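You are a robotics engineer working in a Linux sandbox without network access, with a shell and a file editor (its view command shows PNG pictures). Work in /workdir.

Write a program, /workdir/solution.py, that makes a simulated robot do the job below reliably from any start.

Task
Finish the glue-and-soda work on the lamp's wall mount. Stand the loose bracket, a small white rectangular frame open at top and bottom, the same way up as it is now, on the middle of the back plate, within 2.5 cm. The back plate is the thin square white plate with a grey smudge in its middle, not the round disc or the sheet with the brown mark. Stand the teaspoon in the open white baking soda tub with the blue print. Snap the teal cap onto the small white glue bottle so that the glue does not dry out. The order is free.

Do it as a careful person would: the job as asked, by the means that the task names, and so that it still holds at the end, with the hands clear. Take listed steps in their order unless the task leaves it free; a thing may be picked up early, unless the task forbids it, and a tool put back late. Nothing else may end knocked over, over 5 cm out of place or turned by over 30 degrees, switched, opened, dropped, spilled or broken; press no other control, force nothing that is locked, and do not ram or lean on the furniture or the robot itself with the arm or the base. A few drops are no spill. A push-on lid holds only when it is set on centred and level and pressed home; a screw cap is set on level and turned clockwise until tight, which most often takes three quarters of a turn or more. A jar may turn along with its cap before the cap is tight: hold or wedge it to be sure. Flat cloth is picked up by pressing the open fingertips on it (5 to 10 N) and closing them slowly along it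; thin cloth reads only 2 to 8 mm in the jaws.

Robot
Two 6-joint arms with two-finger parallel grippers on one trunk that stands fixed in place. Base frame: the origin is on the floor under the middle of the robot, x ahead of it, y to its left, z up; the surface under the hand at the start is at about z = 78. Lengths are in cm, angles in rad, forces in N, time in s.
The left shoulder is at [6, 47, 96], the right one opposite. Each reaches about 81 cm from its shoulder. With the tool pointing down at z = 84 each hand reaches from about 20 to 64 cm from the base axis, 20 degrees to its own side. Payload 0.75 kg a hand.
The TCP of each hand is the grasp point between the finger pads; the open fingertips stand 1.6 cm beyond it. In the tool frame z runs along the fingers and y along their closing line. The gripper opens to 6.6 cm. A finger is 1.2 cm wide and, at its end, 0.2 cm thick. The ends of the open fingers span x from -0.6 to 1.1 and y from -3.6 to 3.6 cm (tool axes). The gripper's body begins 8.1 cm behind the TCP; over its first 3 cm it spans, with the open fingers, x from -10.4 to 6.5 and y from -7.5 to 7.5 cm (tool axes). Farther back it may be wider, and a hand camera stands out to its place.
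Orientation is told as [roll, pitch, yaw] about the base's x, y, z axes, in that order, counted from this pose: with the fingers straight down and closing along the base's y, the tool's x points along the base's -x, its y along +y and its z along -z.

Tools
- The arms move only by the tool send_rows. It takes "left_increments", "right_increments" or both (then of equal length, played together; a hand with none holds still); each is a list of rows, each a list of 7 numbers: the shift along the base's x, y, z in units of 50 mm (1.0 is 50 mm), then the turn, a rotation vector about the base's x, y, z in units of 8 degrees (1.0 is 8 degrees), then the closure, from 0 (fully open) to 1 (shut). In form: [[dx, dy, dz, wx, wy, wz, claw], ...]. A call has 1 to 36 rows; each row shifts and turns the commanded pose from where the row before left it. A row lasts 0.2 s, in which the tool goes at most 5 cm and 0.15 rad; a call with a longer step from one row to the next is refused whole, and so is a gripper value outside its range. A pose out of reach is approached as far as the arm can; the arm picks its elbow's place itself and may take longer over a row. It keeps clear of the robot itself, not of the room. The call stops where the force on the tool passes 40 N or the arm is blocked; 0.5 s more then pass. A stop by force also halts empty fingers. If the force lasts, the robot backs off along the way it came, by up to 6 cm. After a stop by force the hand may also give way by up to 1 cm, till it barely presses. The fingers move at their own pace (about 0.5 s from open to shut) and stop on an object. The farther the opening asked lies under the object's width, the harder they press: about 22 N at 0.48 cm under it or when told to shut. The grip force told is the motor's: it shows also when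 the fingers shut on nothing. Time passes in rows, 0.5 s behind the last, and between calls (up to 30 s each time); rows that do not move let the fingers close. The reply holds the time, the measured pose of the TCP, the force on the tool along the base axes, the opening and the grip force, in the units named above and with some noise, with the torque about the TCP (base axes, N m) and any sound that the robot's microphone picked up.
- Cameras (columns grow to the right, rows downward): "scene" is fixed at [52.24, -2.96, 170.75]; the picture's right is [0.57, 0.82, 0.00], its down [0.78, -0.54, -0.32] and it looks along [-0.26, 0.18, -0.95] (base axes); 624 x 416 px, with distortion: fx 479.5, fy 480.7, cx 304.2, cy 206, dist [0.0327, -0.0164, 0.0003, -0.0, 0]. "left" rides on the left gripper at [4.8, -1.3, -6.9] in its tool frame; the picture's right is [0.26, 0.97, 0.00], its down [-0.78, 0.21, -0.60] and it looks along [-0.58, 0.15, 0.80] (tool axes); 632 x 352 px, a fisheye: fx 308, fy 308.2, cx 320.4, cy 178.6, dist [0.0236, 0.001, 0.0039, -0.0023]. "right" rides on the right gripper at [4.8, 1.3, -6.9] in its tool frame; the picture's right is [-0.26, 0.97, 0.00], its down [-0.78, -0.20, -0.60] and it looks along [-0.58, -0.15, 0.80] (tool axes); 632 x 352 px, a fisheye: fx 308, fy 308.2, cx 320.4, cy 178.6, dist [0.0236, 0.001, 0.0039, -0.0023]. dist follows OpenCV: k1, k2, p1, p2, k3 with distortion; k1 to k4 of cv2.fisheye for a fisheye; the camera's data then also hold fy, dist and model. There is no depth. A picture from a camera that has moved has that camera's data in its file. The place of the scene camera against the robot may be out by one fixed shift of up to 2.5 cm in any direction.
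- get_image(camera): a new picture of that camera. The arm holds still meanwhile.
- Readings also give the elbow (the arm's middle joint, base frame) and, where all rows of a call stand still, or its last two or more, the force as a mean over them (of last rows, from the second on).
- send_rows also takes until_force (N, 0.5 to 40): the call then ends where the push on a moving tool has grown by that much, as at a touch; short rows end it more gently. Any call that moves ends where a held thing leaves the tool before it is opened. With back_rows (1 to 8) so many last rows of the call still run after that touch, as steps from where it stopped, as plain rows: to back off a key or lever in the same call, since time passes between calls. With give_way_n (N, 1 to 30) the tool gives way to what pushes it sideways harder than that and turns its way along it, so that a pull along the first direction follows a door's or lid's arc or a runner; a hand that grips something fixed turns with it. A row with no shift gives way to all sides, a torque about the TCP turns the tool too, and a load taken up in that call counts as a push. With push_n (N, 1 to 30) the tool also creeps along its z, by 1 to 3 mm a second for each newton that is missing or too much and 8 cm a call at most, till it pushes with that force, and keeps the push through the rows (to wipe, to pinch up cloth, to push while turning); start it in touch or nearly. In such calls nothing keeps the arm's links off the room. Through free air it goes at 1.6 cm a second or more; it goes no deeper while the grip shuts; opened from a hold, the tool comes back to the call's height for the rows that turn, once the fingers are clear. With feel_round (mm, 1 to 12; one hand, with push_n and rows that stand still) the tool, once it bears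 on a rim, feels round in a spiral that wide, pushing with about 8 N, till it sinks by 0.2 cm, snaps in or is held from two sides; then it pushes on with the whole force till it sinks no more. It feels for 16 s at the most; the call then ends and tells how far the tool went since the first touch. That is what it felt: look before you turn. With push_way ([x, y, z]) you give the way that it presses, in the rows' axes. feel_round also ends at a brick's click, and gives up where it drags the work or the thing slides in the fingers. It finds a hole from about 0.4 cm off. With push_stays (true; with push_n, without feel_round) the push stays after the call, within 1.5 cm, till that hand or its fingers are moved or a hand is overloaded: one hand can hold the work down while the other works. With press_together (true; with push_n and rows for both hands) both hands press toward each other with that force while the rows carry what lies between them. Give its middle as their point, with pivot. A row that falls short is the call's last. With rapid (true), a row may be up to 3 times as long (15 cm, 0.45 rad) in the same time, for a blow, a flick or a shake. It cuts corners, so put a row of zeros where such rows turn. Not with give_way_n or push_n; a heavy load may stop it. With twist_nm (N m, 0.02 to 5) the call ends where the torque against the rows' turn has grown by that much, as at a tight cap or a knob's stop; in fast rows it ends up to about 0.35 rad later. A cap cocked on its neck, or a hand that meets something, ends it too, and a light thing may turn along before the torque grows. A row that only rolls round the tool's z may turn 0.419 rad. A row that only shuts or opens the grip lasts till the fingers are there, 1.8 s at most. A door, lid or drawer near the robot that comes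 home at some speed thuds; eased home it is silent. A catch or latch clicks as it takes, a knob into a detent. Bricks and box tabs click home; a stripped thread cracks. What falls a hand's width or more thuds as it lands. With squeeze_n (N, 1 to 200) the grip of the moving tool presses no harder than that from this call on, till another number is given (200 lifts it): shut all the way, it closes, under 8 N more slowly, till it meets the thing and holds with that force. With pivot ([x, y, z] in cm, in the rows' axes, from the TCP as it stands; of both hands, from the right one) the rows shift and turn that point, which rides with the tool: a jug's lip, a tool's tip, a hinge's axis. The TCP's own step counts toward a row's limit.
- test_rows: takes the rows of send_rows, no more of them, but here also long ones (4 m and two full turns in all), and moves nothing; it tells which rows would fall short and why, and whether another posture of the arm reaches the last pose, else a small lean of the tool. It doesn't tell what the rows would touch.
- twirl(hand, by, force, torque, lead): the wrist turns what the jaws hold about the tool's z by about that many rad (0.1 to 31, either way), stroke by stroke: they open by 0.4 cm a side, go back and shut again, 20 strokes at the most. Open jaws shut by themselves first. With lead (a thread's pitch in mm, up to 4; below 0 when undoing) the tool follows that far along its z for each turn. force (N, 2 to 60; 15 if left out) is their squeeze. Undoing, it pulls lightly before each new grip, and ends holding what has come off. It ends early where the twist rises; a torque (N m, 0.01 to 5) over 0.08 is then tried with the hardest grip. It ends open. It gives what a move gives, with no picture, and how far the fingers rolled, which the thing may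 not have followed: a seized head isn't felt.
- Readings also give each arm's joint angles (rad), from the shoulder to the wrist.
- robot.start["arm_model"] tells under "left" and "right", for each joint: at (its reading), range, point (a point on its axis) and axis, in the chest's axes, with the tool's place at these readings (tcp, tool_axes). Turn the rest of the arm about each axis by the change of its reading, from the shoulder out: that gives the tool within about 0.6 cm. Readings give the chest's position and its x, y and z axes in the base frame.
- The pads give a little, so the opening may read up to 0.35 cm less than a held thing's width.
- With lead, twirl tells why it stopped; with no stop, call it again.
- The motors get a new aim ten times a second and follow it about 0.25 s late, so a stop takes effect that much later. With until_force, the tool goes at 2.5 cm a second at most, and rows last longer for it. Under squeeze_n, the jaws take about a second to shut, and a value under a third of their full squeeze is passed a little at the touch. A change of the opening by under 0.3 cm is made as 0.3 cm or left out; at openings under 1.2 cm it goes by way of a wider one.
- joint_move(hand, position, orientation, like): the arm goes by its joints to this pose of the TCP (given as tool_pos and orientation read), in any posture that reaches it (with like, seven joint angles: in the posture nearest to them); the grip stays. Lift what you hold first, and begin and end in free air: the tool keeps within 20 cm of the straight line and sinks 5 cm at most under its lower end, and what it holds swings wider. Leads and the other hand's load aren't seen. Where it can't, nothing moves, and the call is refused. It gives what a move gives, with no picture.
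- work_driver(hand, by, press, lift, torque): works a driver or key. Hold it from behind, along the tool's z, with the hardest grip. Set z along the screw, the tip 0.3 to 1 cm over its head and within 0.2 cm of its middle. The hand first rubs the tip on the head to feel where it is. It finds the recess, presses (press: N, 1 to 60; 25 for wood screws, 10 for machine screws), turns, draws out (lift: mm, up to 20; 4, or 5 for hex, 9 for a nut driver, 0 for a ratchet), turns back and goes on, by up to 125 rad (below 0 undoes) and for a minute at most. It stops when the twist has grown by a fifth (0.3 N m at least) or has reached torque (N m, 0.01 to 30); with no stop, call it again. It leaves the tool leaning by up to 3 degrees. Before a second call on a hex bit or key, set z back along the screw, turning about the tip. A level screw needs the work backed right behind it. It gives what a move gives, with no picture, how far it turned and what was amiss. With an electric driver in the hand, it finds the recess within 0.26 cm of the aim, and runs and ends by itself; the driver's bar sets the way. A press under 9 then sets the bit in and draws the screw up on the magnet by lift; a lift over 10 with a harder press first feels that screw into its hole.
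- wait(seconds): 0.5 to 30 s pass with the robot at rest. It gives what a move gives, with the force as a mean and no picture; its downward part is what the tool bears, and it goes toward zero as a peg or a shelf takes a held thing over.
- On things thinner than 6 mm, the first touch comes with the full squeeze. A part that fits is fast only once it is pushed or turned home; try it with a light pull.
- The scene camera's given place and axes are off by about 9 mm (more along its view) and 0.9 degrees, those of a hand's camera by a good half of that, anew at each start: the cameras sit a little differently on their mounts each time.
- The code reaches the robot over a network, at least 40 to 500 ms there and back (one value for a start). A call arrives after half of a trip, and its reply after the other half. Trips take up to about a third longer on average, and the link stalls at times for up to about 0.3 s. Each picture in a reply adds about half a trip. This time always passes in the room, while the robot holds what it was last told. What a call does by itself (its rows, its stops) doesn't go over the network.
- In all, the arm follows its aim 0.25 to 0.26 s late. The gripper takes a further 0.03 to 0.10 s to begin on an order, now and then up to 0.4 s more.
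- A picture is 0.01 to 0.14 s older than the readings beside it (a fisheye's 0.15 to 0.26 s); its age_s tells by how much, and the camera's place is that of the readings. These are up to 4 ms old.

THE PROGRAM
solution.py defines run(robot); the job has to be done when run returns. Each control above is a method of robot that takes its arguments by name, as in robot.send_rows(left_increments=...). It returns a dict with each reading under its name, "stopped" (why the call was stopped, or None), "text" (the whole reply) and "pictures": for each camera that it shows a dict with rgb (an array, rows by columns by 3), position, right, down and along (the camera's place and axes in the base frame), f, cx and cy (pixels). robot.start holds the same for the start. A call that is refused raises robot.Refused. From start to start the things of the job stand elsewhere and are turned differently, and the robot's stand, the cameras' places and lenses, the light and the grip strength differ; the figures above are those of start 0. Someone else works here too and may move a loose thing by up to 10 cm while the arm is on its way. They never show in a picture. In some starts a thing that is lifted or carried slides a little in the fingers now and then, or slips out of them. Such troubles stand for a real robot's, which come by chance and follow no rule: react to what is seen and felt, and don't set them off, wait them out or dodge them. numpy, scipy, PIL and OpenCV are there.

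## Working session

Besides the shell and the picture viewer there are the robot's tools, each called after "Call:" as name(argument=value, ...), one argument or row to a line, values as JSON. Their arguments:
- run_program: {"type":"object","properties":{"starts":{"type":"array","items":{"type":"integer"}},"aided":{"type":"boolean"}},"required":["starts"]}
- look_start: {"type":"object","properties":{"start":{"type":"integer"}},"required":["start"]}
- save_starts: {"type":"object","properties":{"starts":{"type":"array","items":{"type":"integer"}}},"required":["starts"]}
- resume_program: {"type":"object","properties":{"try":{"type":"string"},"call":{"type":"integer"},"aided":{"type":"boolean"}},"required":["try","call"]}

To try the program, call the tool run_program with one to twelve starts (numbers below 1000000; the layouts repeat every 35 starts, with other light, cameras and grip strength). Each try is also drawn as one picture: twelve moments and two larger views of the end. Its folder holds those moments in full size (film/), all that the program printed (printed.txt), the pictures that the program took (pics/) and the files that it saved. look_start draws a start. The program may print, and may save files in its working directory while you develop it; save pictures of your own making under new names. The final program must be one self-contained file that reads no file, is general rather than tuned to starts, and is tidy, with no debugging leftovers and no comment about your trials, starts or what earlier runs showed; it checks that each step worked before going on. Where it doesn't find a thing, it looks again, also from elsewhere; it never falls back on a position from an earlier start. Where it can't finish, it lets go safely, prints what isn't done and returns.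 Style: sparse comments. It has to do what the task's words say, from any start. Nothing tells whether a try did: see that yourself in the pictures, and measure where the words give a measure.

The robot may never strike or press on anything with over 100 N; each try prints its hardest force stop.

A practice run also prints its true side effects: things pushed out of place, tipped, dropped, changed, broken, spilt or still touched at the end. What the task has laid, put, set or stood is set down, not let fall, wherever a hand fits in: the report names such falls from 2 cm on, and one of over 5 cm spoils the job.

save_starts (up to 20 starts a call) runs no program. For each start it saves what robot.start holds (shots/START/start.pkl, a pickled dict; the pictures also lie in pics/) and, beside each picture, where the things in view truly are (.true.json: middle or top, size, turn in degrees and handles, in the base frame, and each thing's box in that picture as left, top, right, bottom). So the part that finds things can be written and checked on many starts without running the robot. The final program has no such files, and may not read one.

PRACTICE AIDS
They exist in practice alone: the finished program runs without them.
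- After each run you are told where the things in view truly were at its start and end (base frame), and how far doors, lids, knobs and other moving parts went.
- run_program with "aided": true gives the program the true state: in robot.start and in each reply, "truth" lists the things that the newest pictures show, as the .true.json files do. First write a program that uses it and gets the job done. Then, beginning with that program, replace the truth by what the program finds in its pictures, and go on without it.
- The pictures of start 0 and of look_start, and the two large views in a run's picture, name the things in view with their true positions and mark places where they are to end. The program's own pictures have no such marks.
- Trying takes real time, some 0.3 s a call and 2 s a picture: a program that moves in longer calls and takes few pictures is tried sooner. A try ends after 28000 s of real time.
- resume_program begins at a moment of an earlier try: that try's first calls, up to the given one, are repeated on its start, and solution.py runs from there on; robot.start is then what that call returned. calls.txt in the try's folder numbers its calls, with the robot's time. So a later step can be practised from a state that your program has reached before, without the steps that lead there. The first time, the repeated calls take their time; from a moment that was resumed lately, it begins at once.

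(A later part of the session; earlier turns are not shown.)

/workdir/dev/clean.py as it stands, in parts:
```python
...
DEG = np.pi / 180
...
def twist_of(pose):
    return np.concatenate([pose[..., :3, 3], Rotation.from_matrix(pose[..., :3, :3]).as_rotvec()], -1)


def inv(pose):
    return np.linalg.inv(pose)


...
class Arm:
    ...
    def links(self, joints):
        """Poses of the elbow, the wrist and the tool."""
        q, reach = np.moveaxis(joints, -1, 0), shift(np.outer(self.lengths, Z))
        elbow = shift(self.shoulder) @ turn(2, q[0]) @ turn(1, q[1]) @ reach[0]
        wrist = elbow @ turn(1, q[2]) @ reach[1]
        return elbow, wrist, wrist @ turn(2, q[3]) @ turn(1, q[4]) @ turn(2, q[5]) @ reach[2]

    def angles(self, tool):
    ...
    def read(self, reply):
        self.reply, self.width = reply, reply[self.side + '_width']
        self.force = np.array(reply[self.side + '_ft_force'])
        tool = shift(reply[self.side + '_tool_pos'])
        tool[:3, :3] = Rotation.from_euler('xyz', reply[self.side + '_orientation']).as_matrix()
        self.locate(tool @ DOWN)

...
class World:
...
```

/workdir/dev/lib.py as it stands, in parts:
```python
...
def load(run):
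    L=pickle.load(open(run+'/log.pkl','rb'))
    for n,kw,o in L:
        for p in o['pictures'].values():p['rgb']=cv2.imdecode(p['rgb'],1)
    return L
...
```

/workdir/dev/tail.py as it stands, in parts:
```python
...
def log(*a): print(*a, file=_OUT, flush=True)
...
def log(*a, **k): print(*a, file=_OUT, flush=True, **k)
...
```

View /workdir/pics/a.png

```text
The path /workdir/pics/a.png does not exist. Please provide a valid path.
```

```bash
cd /workdir && python3 dev/pv.py runs/007_start0 pics/a.png 3 0.8 31 33 41 49 61 69 87 93 95 101 105 109
```

```text
(no output)
```

View /workdir/pics/a.png

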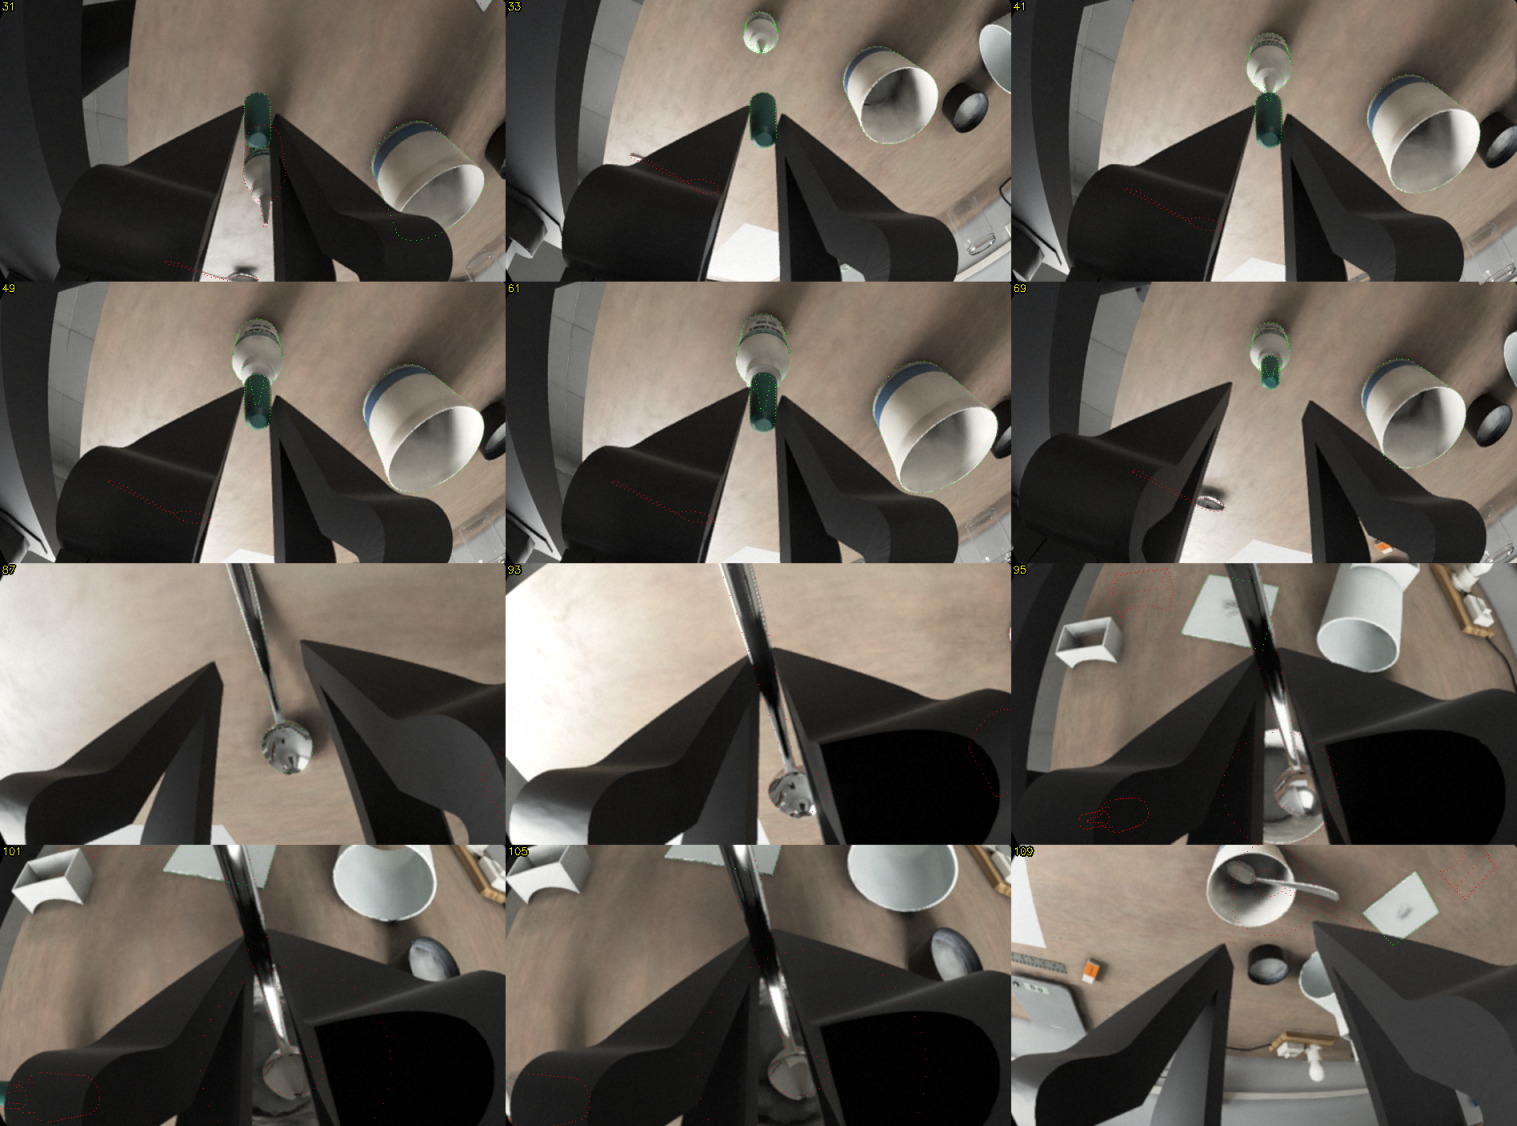

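```bash
cd /workdir && sed -n 58,95p runs/007_start0/out.txt | grep -v LOOK | cut -c1-200; python3 - <<'E'
import sys;sys.path.insert(0,'dev')
from lib import *
L=pickle.load(open('runs/007_start0/log.pkl','rb'))
print(L[66][2]['text'])
for n,(name,kw,o) in enumerate(L):
    for t in o.get('truth') or []:
        if t['name'] in('soda tub',) and o['pictures'] and n>76: print(n,t['centre'],end='; ')
print()
print([ (n,[t['name'][:6] for t in o.get('truth') or []]) for n,(name,kw,o) in enumerate(L) if n in(60,61,62)])
print([t for t in L[69][2]['truth'] if 'glue' in t['name']])
E
```

```text
      held cap est [34.96  4.14 88.11] tilt 0.1 true [34.8, 4.9, 88.4] 1 | rel est [0.05 0.03 5.81] true [0.  0.1 6.1] tgt tilt 0
#44 l n=1 [34.93  4.08 89.18] w 1.24 F [ 0.9 -2.2  6. ]   err [-0.02  0.15  0.01] 0.2
      held cap est [34.92  4.2  87.41] tilt 0.2 true [34.7, 5.0, 87.7] 1 | rel est [0.   0.08 5.11] true [-0.1  0.2  5.4] tgt tilt 0
#46 l n=1 [35.04  3.99 88.62] w 1.24 F [ 2.6 -1.1  5.5]   err [0.09 0.04 0.02] 0.1
      held cap est [35.05  4.1  86.84] tilt 0.1 true [34.9, 4.9, 87.2] 1 | rel est [ 0.12 -0.02  4.54] true [0.1 0.1 4.9] tgt tilt 0
#48 l n=1 [34.98  3.92 88.17] w 1.24 F [ 4.  -4.4  6.1]   err [ 0.03 -0.04  0.16] 0.2
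      held cap est [34.98  4.02 86.36] tilt 0.1 true [34.8, 4.8, 86.7] 1 | rel est [ 0.06 -0.1   4.06] true [0.  0.  4.4] tgt tilt 0
#50 l n=1 [34.91  3.93 87.81] w 1.24 F [ 2.1 -2.2  6.3]   
      held cap est [34.9   4.02 86.  ] tilt 0.4 true [34.7, 4.8, 86.4] 1 | rel est [-0.02 -0.11  3.7 ] true [-0.1  0.   4.1] tgt tilt 0
#52 l n=1 [34.94  3.87 87.5 ] w 1.24 F [ 3.6 -6.3  9.9]   
      held cap est [34.98  3.97 85.67] tilt 0.4 true [34.7, 4.8, 86.1] 1 | rel est [ 0.06 -0.16  3.37] true [0.  0.  3.8] tgt tilt 0
#54 l n=1 [35.09  3.74 87.45] w 1.24 F [  9.6 -15.8  15.1]   
      held cap est [35.1   3.83 85.62] tilt 0.2 true [34.8, 4.7, 86.1] 1 | rel est [ 0.17 -0.29  3.32] true [0.1 0.  3.8] tgt tilt 1
#56 l n=1 [35.07  3.79 87.4 ] w 1.24 F [  8.9 -13.6  16.8]   
      held cap est [35.09  3.85 85.59] tilt 0.4 true [34.8, 4.7, 86.1] 1 | rel est [ 0.16 -0.27  3.3 ] true [ 0.1 -0.1  3.8] tgt tilt 0
#58 l n=1 [35.12  3.69 87.39] w 1.24 F [  6.3 -10.9  17.2]   
      held cap est [35.13  3.77 85.57] tilt 0.8 true [34.8, 4.6, 86.1] 1 | rel est [ 0.19 -0.34  3.28] true [ 0.  -0.1  3.8] tgt tilt 1
#60 l n=1 [35.15  3.63 87.31] w 1.24 F [  6.6 -11.9  18.5]   
      held cap est [35.17  3.7  85.51] tilt 1.2 true [34.9, 4.5, 86.1] 3 | rel est [ 0.22 -0.41  3.21] true [ 0.1 -0.2  3.8] tgt tilt 1
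#62 l n=1 [35.15  3.61 87.26] w 1.24 F [  5.6 -10.4  18.7]   
      held cap est [35.18  3.68 85.43] tilt 1.3 true [34.9, 4.5, 86.1] 5 | rel est [ 0.22 -0.43  3.13] true [ 0.1 -0.2  3.8] tgt tilt 1
#64 l n=1 [35.07  3.59 87.01] w 1.24 F [ 3.2 -6.1 17.8]   
      held cap est [35.12  3.68 85.19] tilt 1.4 true [34.8, 4.5, 86.0] 5 | rel est [ 0.16 -0.44  2.89] true [ 0.  -0.2  3.7] tgt tilt 0
#66 l n=1 [34.92  3.87 87.01] w 1.24 F [-5.3 10.2  5.3]  {'heard': 'snap'} 
#67 l n=0 [34.81  4.03 86.27] w 3.16 F [-6.5 10.5  0.5]   
#68 l n=6 [34.59  4.23 91.88] w 3.16 F [-2.1  3.5 -9.3]   err [-0.17  0.05 -2.37] 2.8
time: 102.0
left_tool_pos: [35.07, 4.83, 87.09]
left_orientation: [0.043, 0.023, -1.369]
left_ft_force: [-5.3, 10.2, 5.3]
left_mean force: [-6.3, 10.43, 5.83]
left_ft_torque: [-0.4, -0.13, 0.0]
left_width: 1.24
left_grasp_force: 22.0
left_joint angles: [0.986, 0.646, 0.0, 1.241, -0.052, 1.26, -0.367]
left_elbow: [18.59, 28.01, 116.39]
right_tool_pos: [29.92, -51.96, 105.83]
right_orientation: [0.022, 0.002, -0.004]
right_ft_force: [2.1, -0.1, -0.5]
right_mean force: [0.93, -0.22, -0.17]
right_ft_torque: [-0.06, 0.02, 0.01]
right_width: 6.6
right_grasp_force: 0.1
right_joint angles: [-0.222, -0.375, 0.0, 1.955, 0.021, 1.569, -0.218]
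right_elbow: [0.72, -45.8, 126.09]
left joints allow a turn about the tool's z of: [2.618, -3.316]
chest position: [-0.01, -0.01, 95.99]
chest axes: [[1.0, 0.0, 0.0], [0.0, 1.0, 0.0], [0.0, 0.0, 1.0]]
heard: snap
78 [48.6, 7.1, 81.5]; 80 [48.6, 7.1, 81.5]; 83 [48.6, 7.1, 81.5]; 85 [48.6, 7.1, 81.5]; 87 [48.6, 7.1, 81.5]; 93 [48.6, 7.1, 81.5]; 95 [48.6, 7.1, 81.5]; 97 [48.6, 7.1, 81.5]; 99 [48.6, 7.1, 81.5]; 101 [48.6, 7.1, 81.5]; 103 [48.6, 7.1, 81.5]; 105 [48.6, 7.1, 81.5]; 109 [48.2, 4.1, 81.5]; 111 [48.2, 4.1, 81.5]; 
[(60, ['bracke', 'back p', 'teaspo', 'soda t', 'instan', 'glue c', 'small ', 'pipe l', 'drawin', 'pencil', 'compas', 'paper ', 'eraser']), (61, ['bracke', 'back p', 'teaspo', 'soda t', 'instan', 'glue c', 'small ', 'pipe l', 'drawin', 'pencil', 'compas', 'paper ', 'eraser']), (62, ['bracke', 'back p', 'teaspo', 'soda t', 'instan', 'glue c', 'small ', 'pipe l', 'drawin', 'pencil', 'compas', 'paper ', 'eraser'])]
[{'name': 'instant glue bottle', 'centre': [34.8, 4.7, 82.3], 'size': [2.8, 2.8, 8.6], 'yaw': -157.0, 'tilt': 0, 'foot_top_z': [78.0, 86.6]}, {'name': 'glue cap', 'centre': [34.8, 4.7, 86.0], 'size': [1.4, 1.4, 2.8], 'yaw': -82.0, 'tilt': 0, 'foot_top_z': [84.6, 87.4]}]
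```

```bash
cd /workdir && sed -n 133,143p runs/007_start0/out.txt | cut -c1-200; cat > dev/dq.py <<'E'
import sys;sys.path.insert(0,'/workdir/dev')
from lib import *
def series(run):
    L=pickle.load(open(run+'/log.pkl','rb'))
    class R: start=dict(L[0][2])
    R.start['pictures']={c:{**p,'rgb':cv2.imdecode(p['rgb'],1)} for c,p in R.start['pictures'].items()}
    w=World(R);cmd={a.side:a.links(a.joints)[2] for a in w.arms}
    for n,(name,kw,o) in enumerate(L):
        if name!='send_rows':continue
        for a in w.arms:
            rows=kw.get(a.side+'_increments')
            if rows is None:continue
            q0=a.joints;a.read(o);c=cmd[a.side]
            for r in np.array(rows):
                c=c.copy();c[:3,3]+=r[:3]*5;c[:3,:3]=Rotation.from_rotvec(r[3:6]*8*DEG).as_matrix()@c[:3,:3]
            if o['stopped']:c=a.links(a.joints)[2]
            cmd[a.side]=c
            T=a.links(a.joints)[2];N=a.links(a.joints+1e-5*np.eye(6))[2]
            J=np.c_[(N[:,:3,3]-T[:3,3])/100,twist_of(N@inv(T))[:,3:]]/1e-5
            tau=J@np.r_[a.force,o[a.side+'_ft_torque']]
            yield n,a.side,a.joints-q0,a.joints-a.angles(c),tau,a.force,T[:3,3]-c[:3,3],o
if __name__=='__main__':
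    for n,s,dq,e,tau,F,d,o in series(sys.argv[1]):
        if int(sys.argv[2])<=n<=int(sys.argv[3]):print(n,s[0],'dq',np.round(dq*1000).astype(int),'e',np.round(e*1000).astype(int),'tau',tau,'F',F,'d',d)
E
python3 dev/dq.py runs/007_start0 29 68;python3 dev/dq.py runs/007_start0 100 108
```

```text
#102 r n=2 [46.59  8.51 86.38] w 0.64 F [-13.2 -14.6   5.2]   err [-0.07 -0.14 -0.37] 0.6
#103 LOOK right  +pla 0.44/0.4/0 -spoH 0.02/0.2/0
      held spoon est [47.15  8.31 84.68] tilt 57.3 true [47.1, 8.9, 84.7] 57 | rel est [-1.47  2.26  3.25] true [-1.5  1.8  3.2] tgt tilt 0
#104 r n=1 [46.72  8.69 85.9 ] w 0.64 F [-14.6 -15.1   4.1]   err [ 0.06  0.04 -0.05] 0.2
#105 LOOK right  +pla 0.45/0.4/1 -spoH 0.02/0.2/0
      held spoon est [47.26  8.51 84.21] tilt 57.9 true [47.2, 9.1, 84.3] 58 | rel est [-1.35  2.47  2.78] true [-1.4  2.   2.8] tgt tilt 0
#106 r n=0 [46.67  8.79 85.98] w 3.04 F [-4.8 -6.2  3.7]   
#107 r n=6 [45.61  2.08 87.93] w 3.04 F [15.3 14.2 -8.2]   err [-0.2   0.09 -2.31] 1.7
#108 r n=21 [ 42.01   0.89 100.52] w 3.04 F [-12.9 -20.   -7.2]   err [ 0.41 -0.02  2.47] 3.5
#109 LOOK right  +pla 0.83/0.8/2 -tub -0.00/0.9/0 -bra -0.04/0.9/0 -spo 0.21/1.0/16
#110 r n=21 [ 30.05 -51.91 105.27] w 3.04 F [13.2 -1.7  3.3]   err [0.17 0.12 0.3 ] 0.6
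29 l dq [ -2   0   1  11   1 -16] e [  8 -13  11 -16   0  13] tau [ 0.16 -4.05 -2.55  0.01 -0.15 -0.04] F [ 1.2 -1.2  8.5] d [-0.06  0.23  0.32]
30 l dq [ -5 -97 -82   0 230   2] e [  3  30  19 -13   0   8] tau [ 0.1   4.32  2.97 -0.06 -0.02 -0.04] F [-1.3  2.1 -9.8] d [-0.58  0.59 -1.87]
32 l dq [ -29   85 -428   -6  246 -286] e [  2 -13  33 -14 -16   5] tau [ 0.19  2.38  6.2  -0.    4.36  0.04] F [-12.3  18.6  -4.7] d [-0.34  0.26 -0.34]
34 l dq [  2  31  47 -11 -54  -1] e [ -1 -11  13 -11 -10  -3] tau [-0.43 -3.14 -3.06  0.05 -0.91 -0.03] F [ 2.8 -5.7  6.3] d [-0.3  -0.1   0.17]
36 l dq [  4   8  36  -1 -28  12] e [-2 -9  9 -9 -3  1] tau [ 0.07 -2.98 -2.5   0.16 -0.46 -0.02] F [ 2.5 -3.5  6.1] d [-0.29 -0.05  0.17]
38 l dq [  1   1  17  -2 -23   0] e [ -1 -10   7  -9  -1   3] tau [-0.14 -3.51 -3.26  0.14 -0.85 -0.01] F [ 3.3 -5.3  6.9] d [-0.25 -0.02  0.27]
40 l dq [  0   3  14   0 -17  -1] e [-1 -9  7 -8  1  3] tau [-0.34 -3.37 -3.15  0.1  -0.85  0.02] F [ 2.9 -5.3  6.5] d [-0.27 -0.01  0.28]
42 l dq [  2   1   9  -1 -12   1] e [  0 -11   4  -9   4   5] tau [-0.15 -2.81 -2.53  0.06 -0.6  -0.07] F [ 2.3 -4.1  5.5] d [-0.23 -0.    0.43]
44 l dq [  1   1  21  -2 -23   0] e [  2 -14  11 -13   1   6] tau [-0.25 -2.89 -2.02  0.1  -0.1   0.  ] F [ 0.9 -2.2  6. ] d [-0.25  0.12  0.37]
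46 l dq [  0  10   1   2 -12   0] e [  4 -10   6 -14   3   6] tau [ 0.83 -2.67 -1.9   0.27 -0.12 -0.04] F [ 2.6 -1.1  5.5] d [-0.14  0.12  0.34]
48 l dq [ -2   4   8  -1 -14   2] e [  5  -7  -2 -15   9   9] tau [ 0.43 -3.26 -3.06  0.12 -0.82 -0.01] F [ 4.  -4.4  6.1] d [-0.08  0.03  0.43]
50 l dq [-1  3  7  1 -8  0] e [  3  -8   0 -15   9  10] tau [ 0.26 -3.16 -2.32  0.04 -0.25 -0.  ] F [ 2.1 -2.2  6.3] d [-0.16  0.05  0.37]
52 l dq [ 0  4  2 -1 -9  0] e [  3  -7  -1 -15   8  10] tau [-0.26 -5.33 -4.52 -0.11 -1.04 -0.04] F [ 3.6 -6.3  9.9] d [-0.13 -0.01  0.37]
54 l dq [  0  -3   6   1 -14   0] e [  3 -13   0 -14   1  11] tau [-0.51 -8.93 -9.2  -0.18 -3.25 -0.03] F [  9.6 -15.8  15.1] d [-0.05 -0.13  0.64]
56 l dq [  0  -6  11   0 -10  -1] e [  3 -22   7 -14  -2  11] tau [-0.17 -9.61 -9.08 -0.03 -2.82 -0.02] F [  8.9 -13.6  16.8] d [-0.08 -0.09  0.92]
58 l dq [-1 -1  1  2 -8 -1] e [  3 -26   4 -13  -2  10] tau [-0.42 -9.53 -8.16 -0.2  -2.11 -0.08] F [  6.3 -10.9  17.2] d [-0.01 -0.19  1.22]
60 l dq [  0  -1   5  -2 -11   0] e [  3 -31   5 -15  -5  11] tau [ -0.66 -10.35  -8.9   -0.2   -2.38  -0.01] F [  6.6 -11.9  18.5] d [ 0.02 -0.26  1.44]
62 l dq [-1  0  2  2 -3  1] e [  2 -35   3 -13  -1  12] tau [ -0.68 -10.31  -8.44  -0.13  -2.03   0.03] F [  5.6 -10.4  18.7] d [ 0.03 -0.28  1.69]
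64 l dq [-1  2  6 -1 -9 -3] e [  1 -37   5 -14  -2   9] tau [-0.38 -9.53 -6.86 -0.12 -1.15 -0.04] F [ 3.2 -6.1 17.8] d [-0.03 -0.32  1.75]
66 l dq [ 1 -1  2 -1 15  2] e [  2 -26  19 -14 -12  10] tau [ 0.73 -2.1   1.44  0.14  1.89 -0.02] F [-5.3 10.2  5.3] d [-0.19 -0.03  0.76]
67 l dq [ 0 15 -1  1  4 -1] e [  2 -11  18 -13  -8   8] tau [0.27 0.62 3.21 0.16 2.15 0.02] F [-6.5 10.5  0.5] d [-0.29  0.13  0.03]
68 l dq [  -1  -29 -142   -1  219    1] e [  0  35  17 -14  -5   7] tau [ 0.09  4.49  3.24 -0.01  0.29  0.02] F [-2.1  3.5 -9.3] d [-0.46  0.18 -2.3 ]
100 r dq [  0  27  14  36 -23 -54] e [  5 -29  26 -39 -21  41] tau [ 1.16 -2.64 -0.19  0.18  0.95  0.02] F [-6.1 -5.4  4.7] d [-0.1  -0.3   0.58]
102 r dq [  1  27   0  24  -6 -29] e [  5 -28  35 -42 -23  45] tau [ 1.52 -1.7   2.43 -0.41  2.29 -0.04] F [-13.2 -14.6   5.2] d [-0.17 -0.48  0.17]
104 r dq [  0  14  -5  34  -7 -40] e [  5 -28  37 -32 -27  36] tau [ 1.76 -0.86  3.08 -0.37  2.21  0.11] F [-14.6 -15.1   4.1] d [-0.13 -0.46  0.16]
106 r dq [ 1  0 -1  4  0  2] e [  6 -28  36 -28 -27  38] tau [ 0.18 -1.82  0.24  0.05  0.78  0.04] F [-4.8 -6.2  3.7] d [-0.17 -0.37  0.25]
107 r dq [ -81 -205  318  107   48 -186] e [  8  19  15 -25 -25  28] tau [-2.18  3.41 -2.48  0.35 -2.9  -0.06] F [15.3 14.2 -8.2] d [-0.36 -0.27 -2.08]
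108 r dq [  237    19  -750 -1369   826  -775] e [-11  -9   3  22   7 -10] tau [-0.84  2.97  5.54 -0.06  4.76  0.06] F [-12.9 -20.   -7.2] d [ 0.07 -0.31  0.37]
```

```bash
cd /workdir && cat > /tmp/t.py <<'E'
import sys;sys.path.insert(0,'/workdir/dev')
from dq import *
for r in sorted(glob.glob('runs/006_*'))+['runs/007_start0']:
    D={}
    for n,s,dq,e,tau,F,d,o in series(r):
        if 'out of reach' in o['text']:break
        D.setdefault(s,[]).append((dq,e))
    for s,v in D.items():
        dq,e=np.array(v).transpose(1,0,2);o=[]
        for j in range(6):
            up,dn=e[dq[:,j]>.02,j],e[dq[:,j]<-.02,j]
            o.append(f'{np.median(dn)*1000:4.0f}/{np.median(up)*1000:4.0f}' if len(up) and len(dn) else '    -    ')
        print(r[9:],s[0],len(v),' | '.join(o))
E
python3 /tmp/t.py
```

```text
start105 l 2     -     |     -     |     -     |     -     |     -     |     -    
start105 r 2     -     |     -     |     -     |     -     |     -     |     -    
start106 l 2     -     |     -     |     -     |     -     |     -     |     -    
start106 r 2     -     |     -     |     -     |     -     |     -     |     -    
start107 l 2     -     |     -     |     -     |     -     |     -     |     -    
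start107 r 2     -     |     -     |     -     |     -     |     -     |     -    
start108 l 2     -     |     -     |     -     |     -     |     -     |     -    
start108 r 2     -     |     -     |     -     |     -     |     -     |     -    
start109 l 2     -     |     -     |     -     |     -     |     -     |     -    
start109 r 2     -     |     -     |     -     |     -     |     -     |     -    
start110 l 2     -     |     -     |     -     |     -     |     -     |     -    
start110 r 2     -     |     -     |     -     |     -     |     -     |     -    
start111 l 2     -     |     -     |     -     |     -     |     -     |     -    
start111 r 2     -     |     -     |     -     |     -     |     -     |     -    
start112 l 2     -     |     -     |     -     |     -     |     -     |     -    
start112 r 2     -     |     -     |     -     |     -     |     -     |     -    
start113 l 2     -     |     -     |     -     |     -     |     -     |     -    
start113 r 2     -     |     -     |     -     |     -     |     -     |     -    
start114 l 2     -     |     -     |     -     |     -     |     -     |     -    
start114 r 2     -     |     -     |     -     |     -     |     -     |     -    
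start115 l 2     -     |     -     |     -     |     -     |     -     |     -    
start115 r 2     -     |     -     |     -     |     -     |     -     |     -    
start116 l 2     -     |     -     |     -     |     -     |     -     |     -    
start116 r 2     -     |     -     |     -     |     -     |     -     |     -    
start0 l 39    4/   3 |   14/ -15 |   28/   9 |    6/ -10 |    0/  -5 |    8/   7
start0 r 25   -6/ -11 |   11/ -28 |    9/   4 |   22/ -35 |    0/   7 |   32/ -12
```

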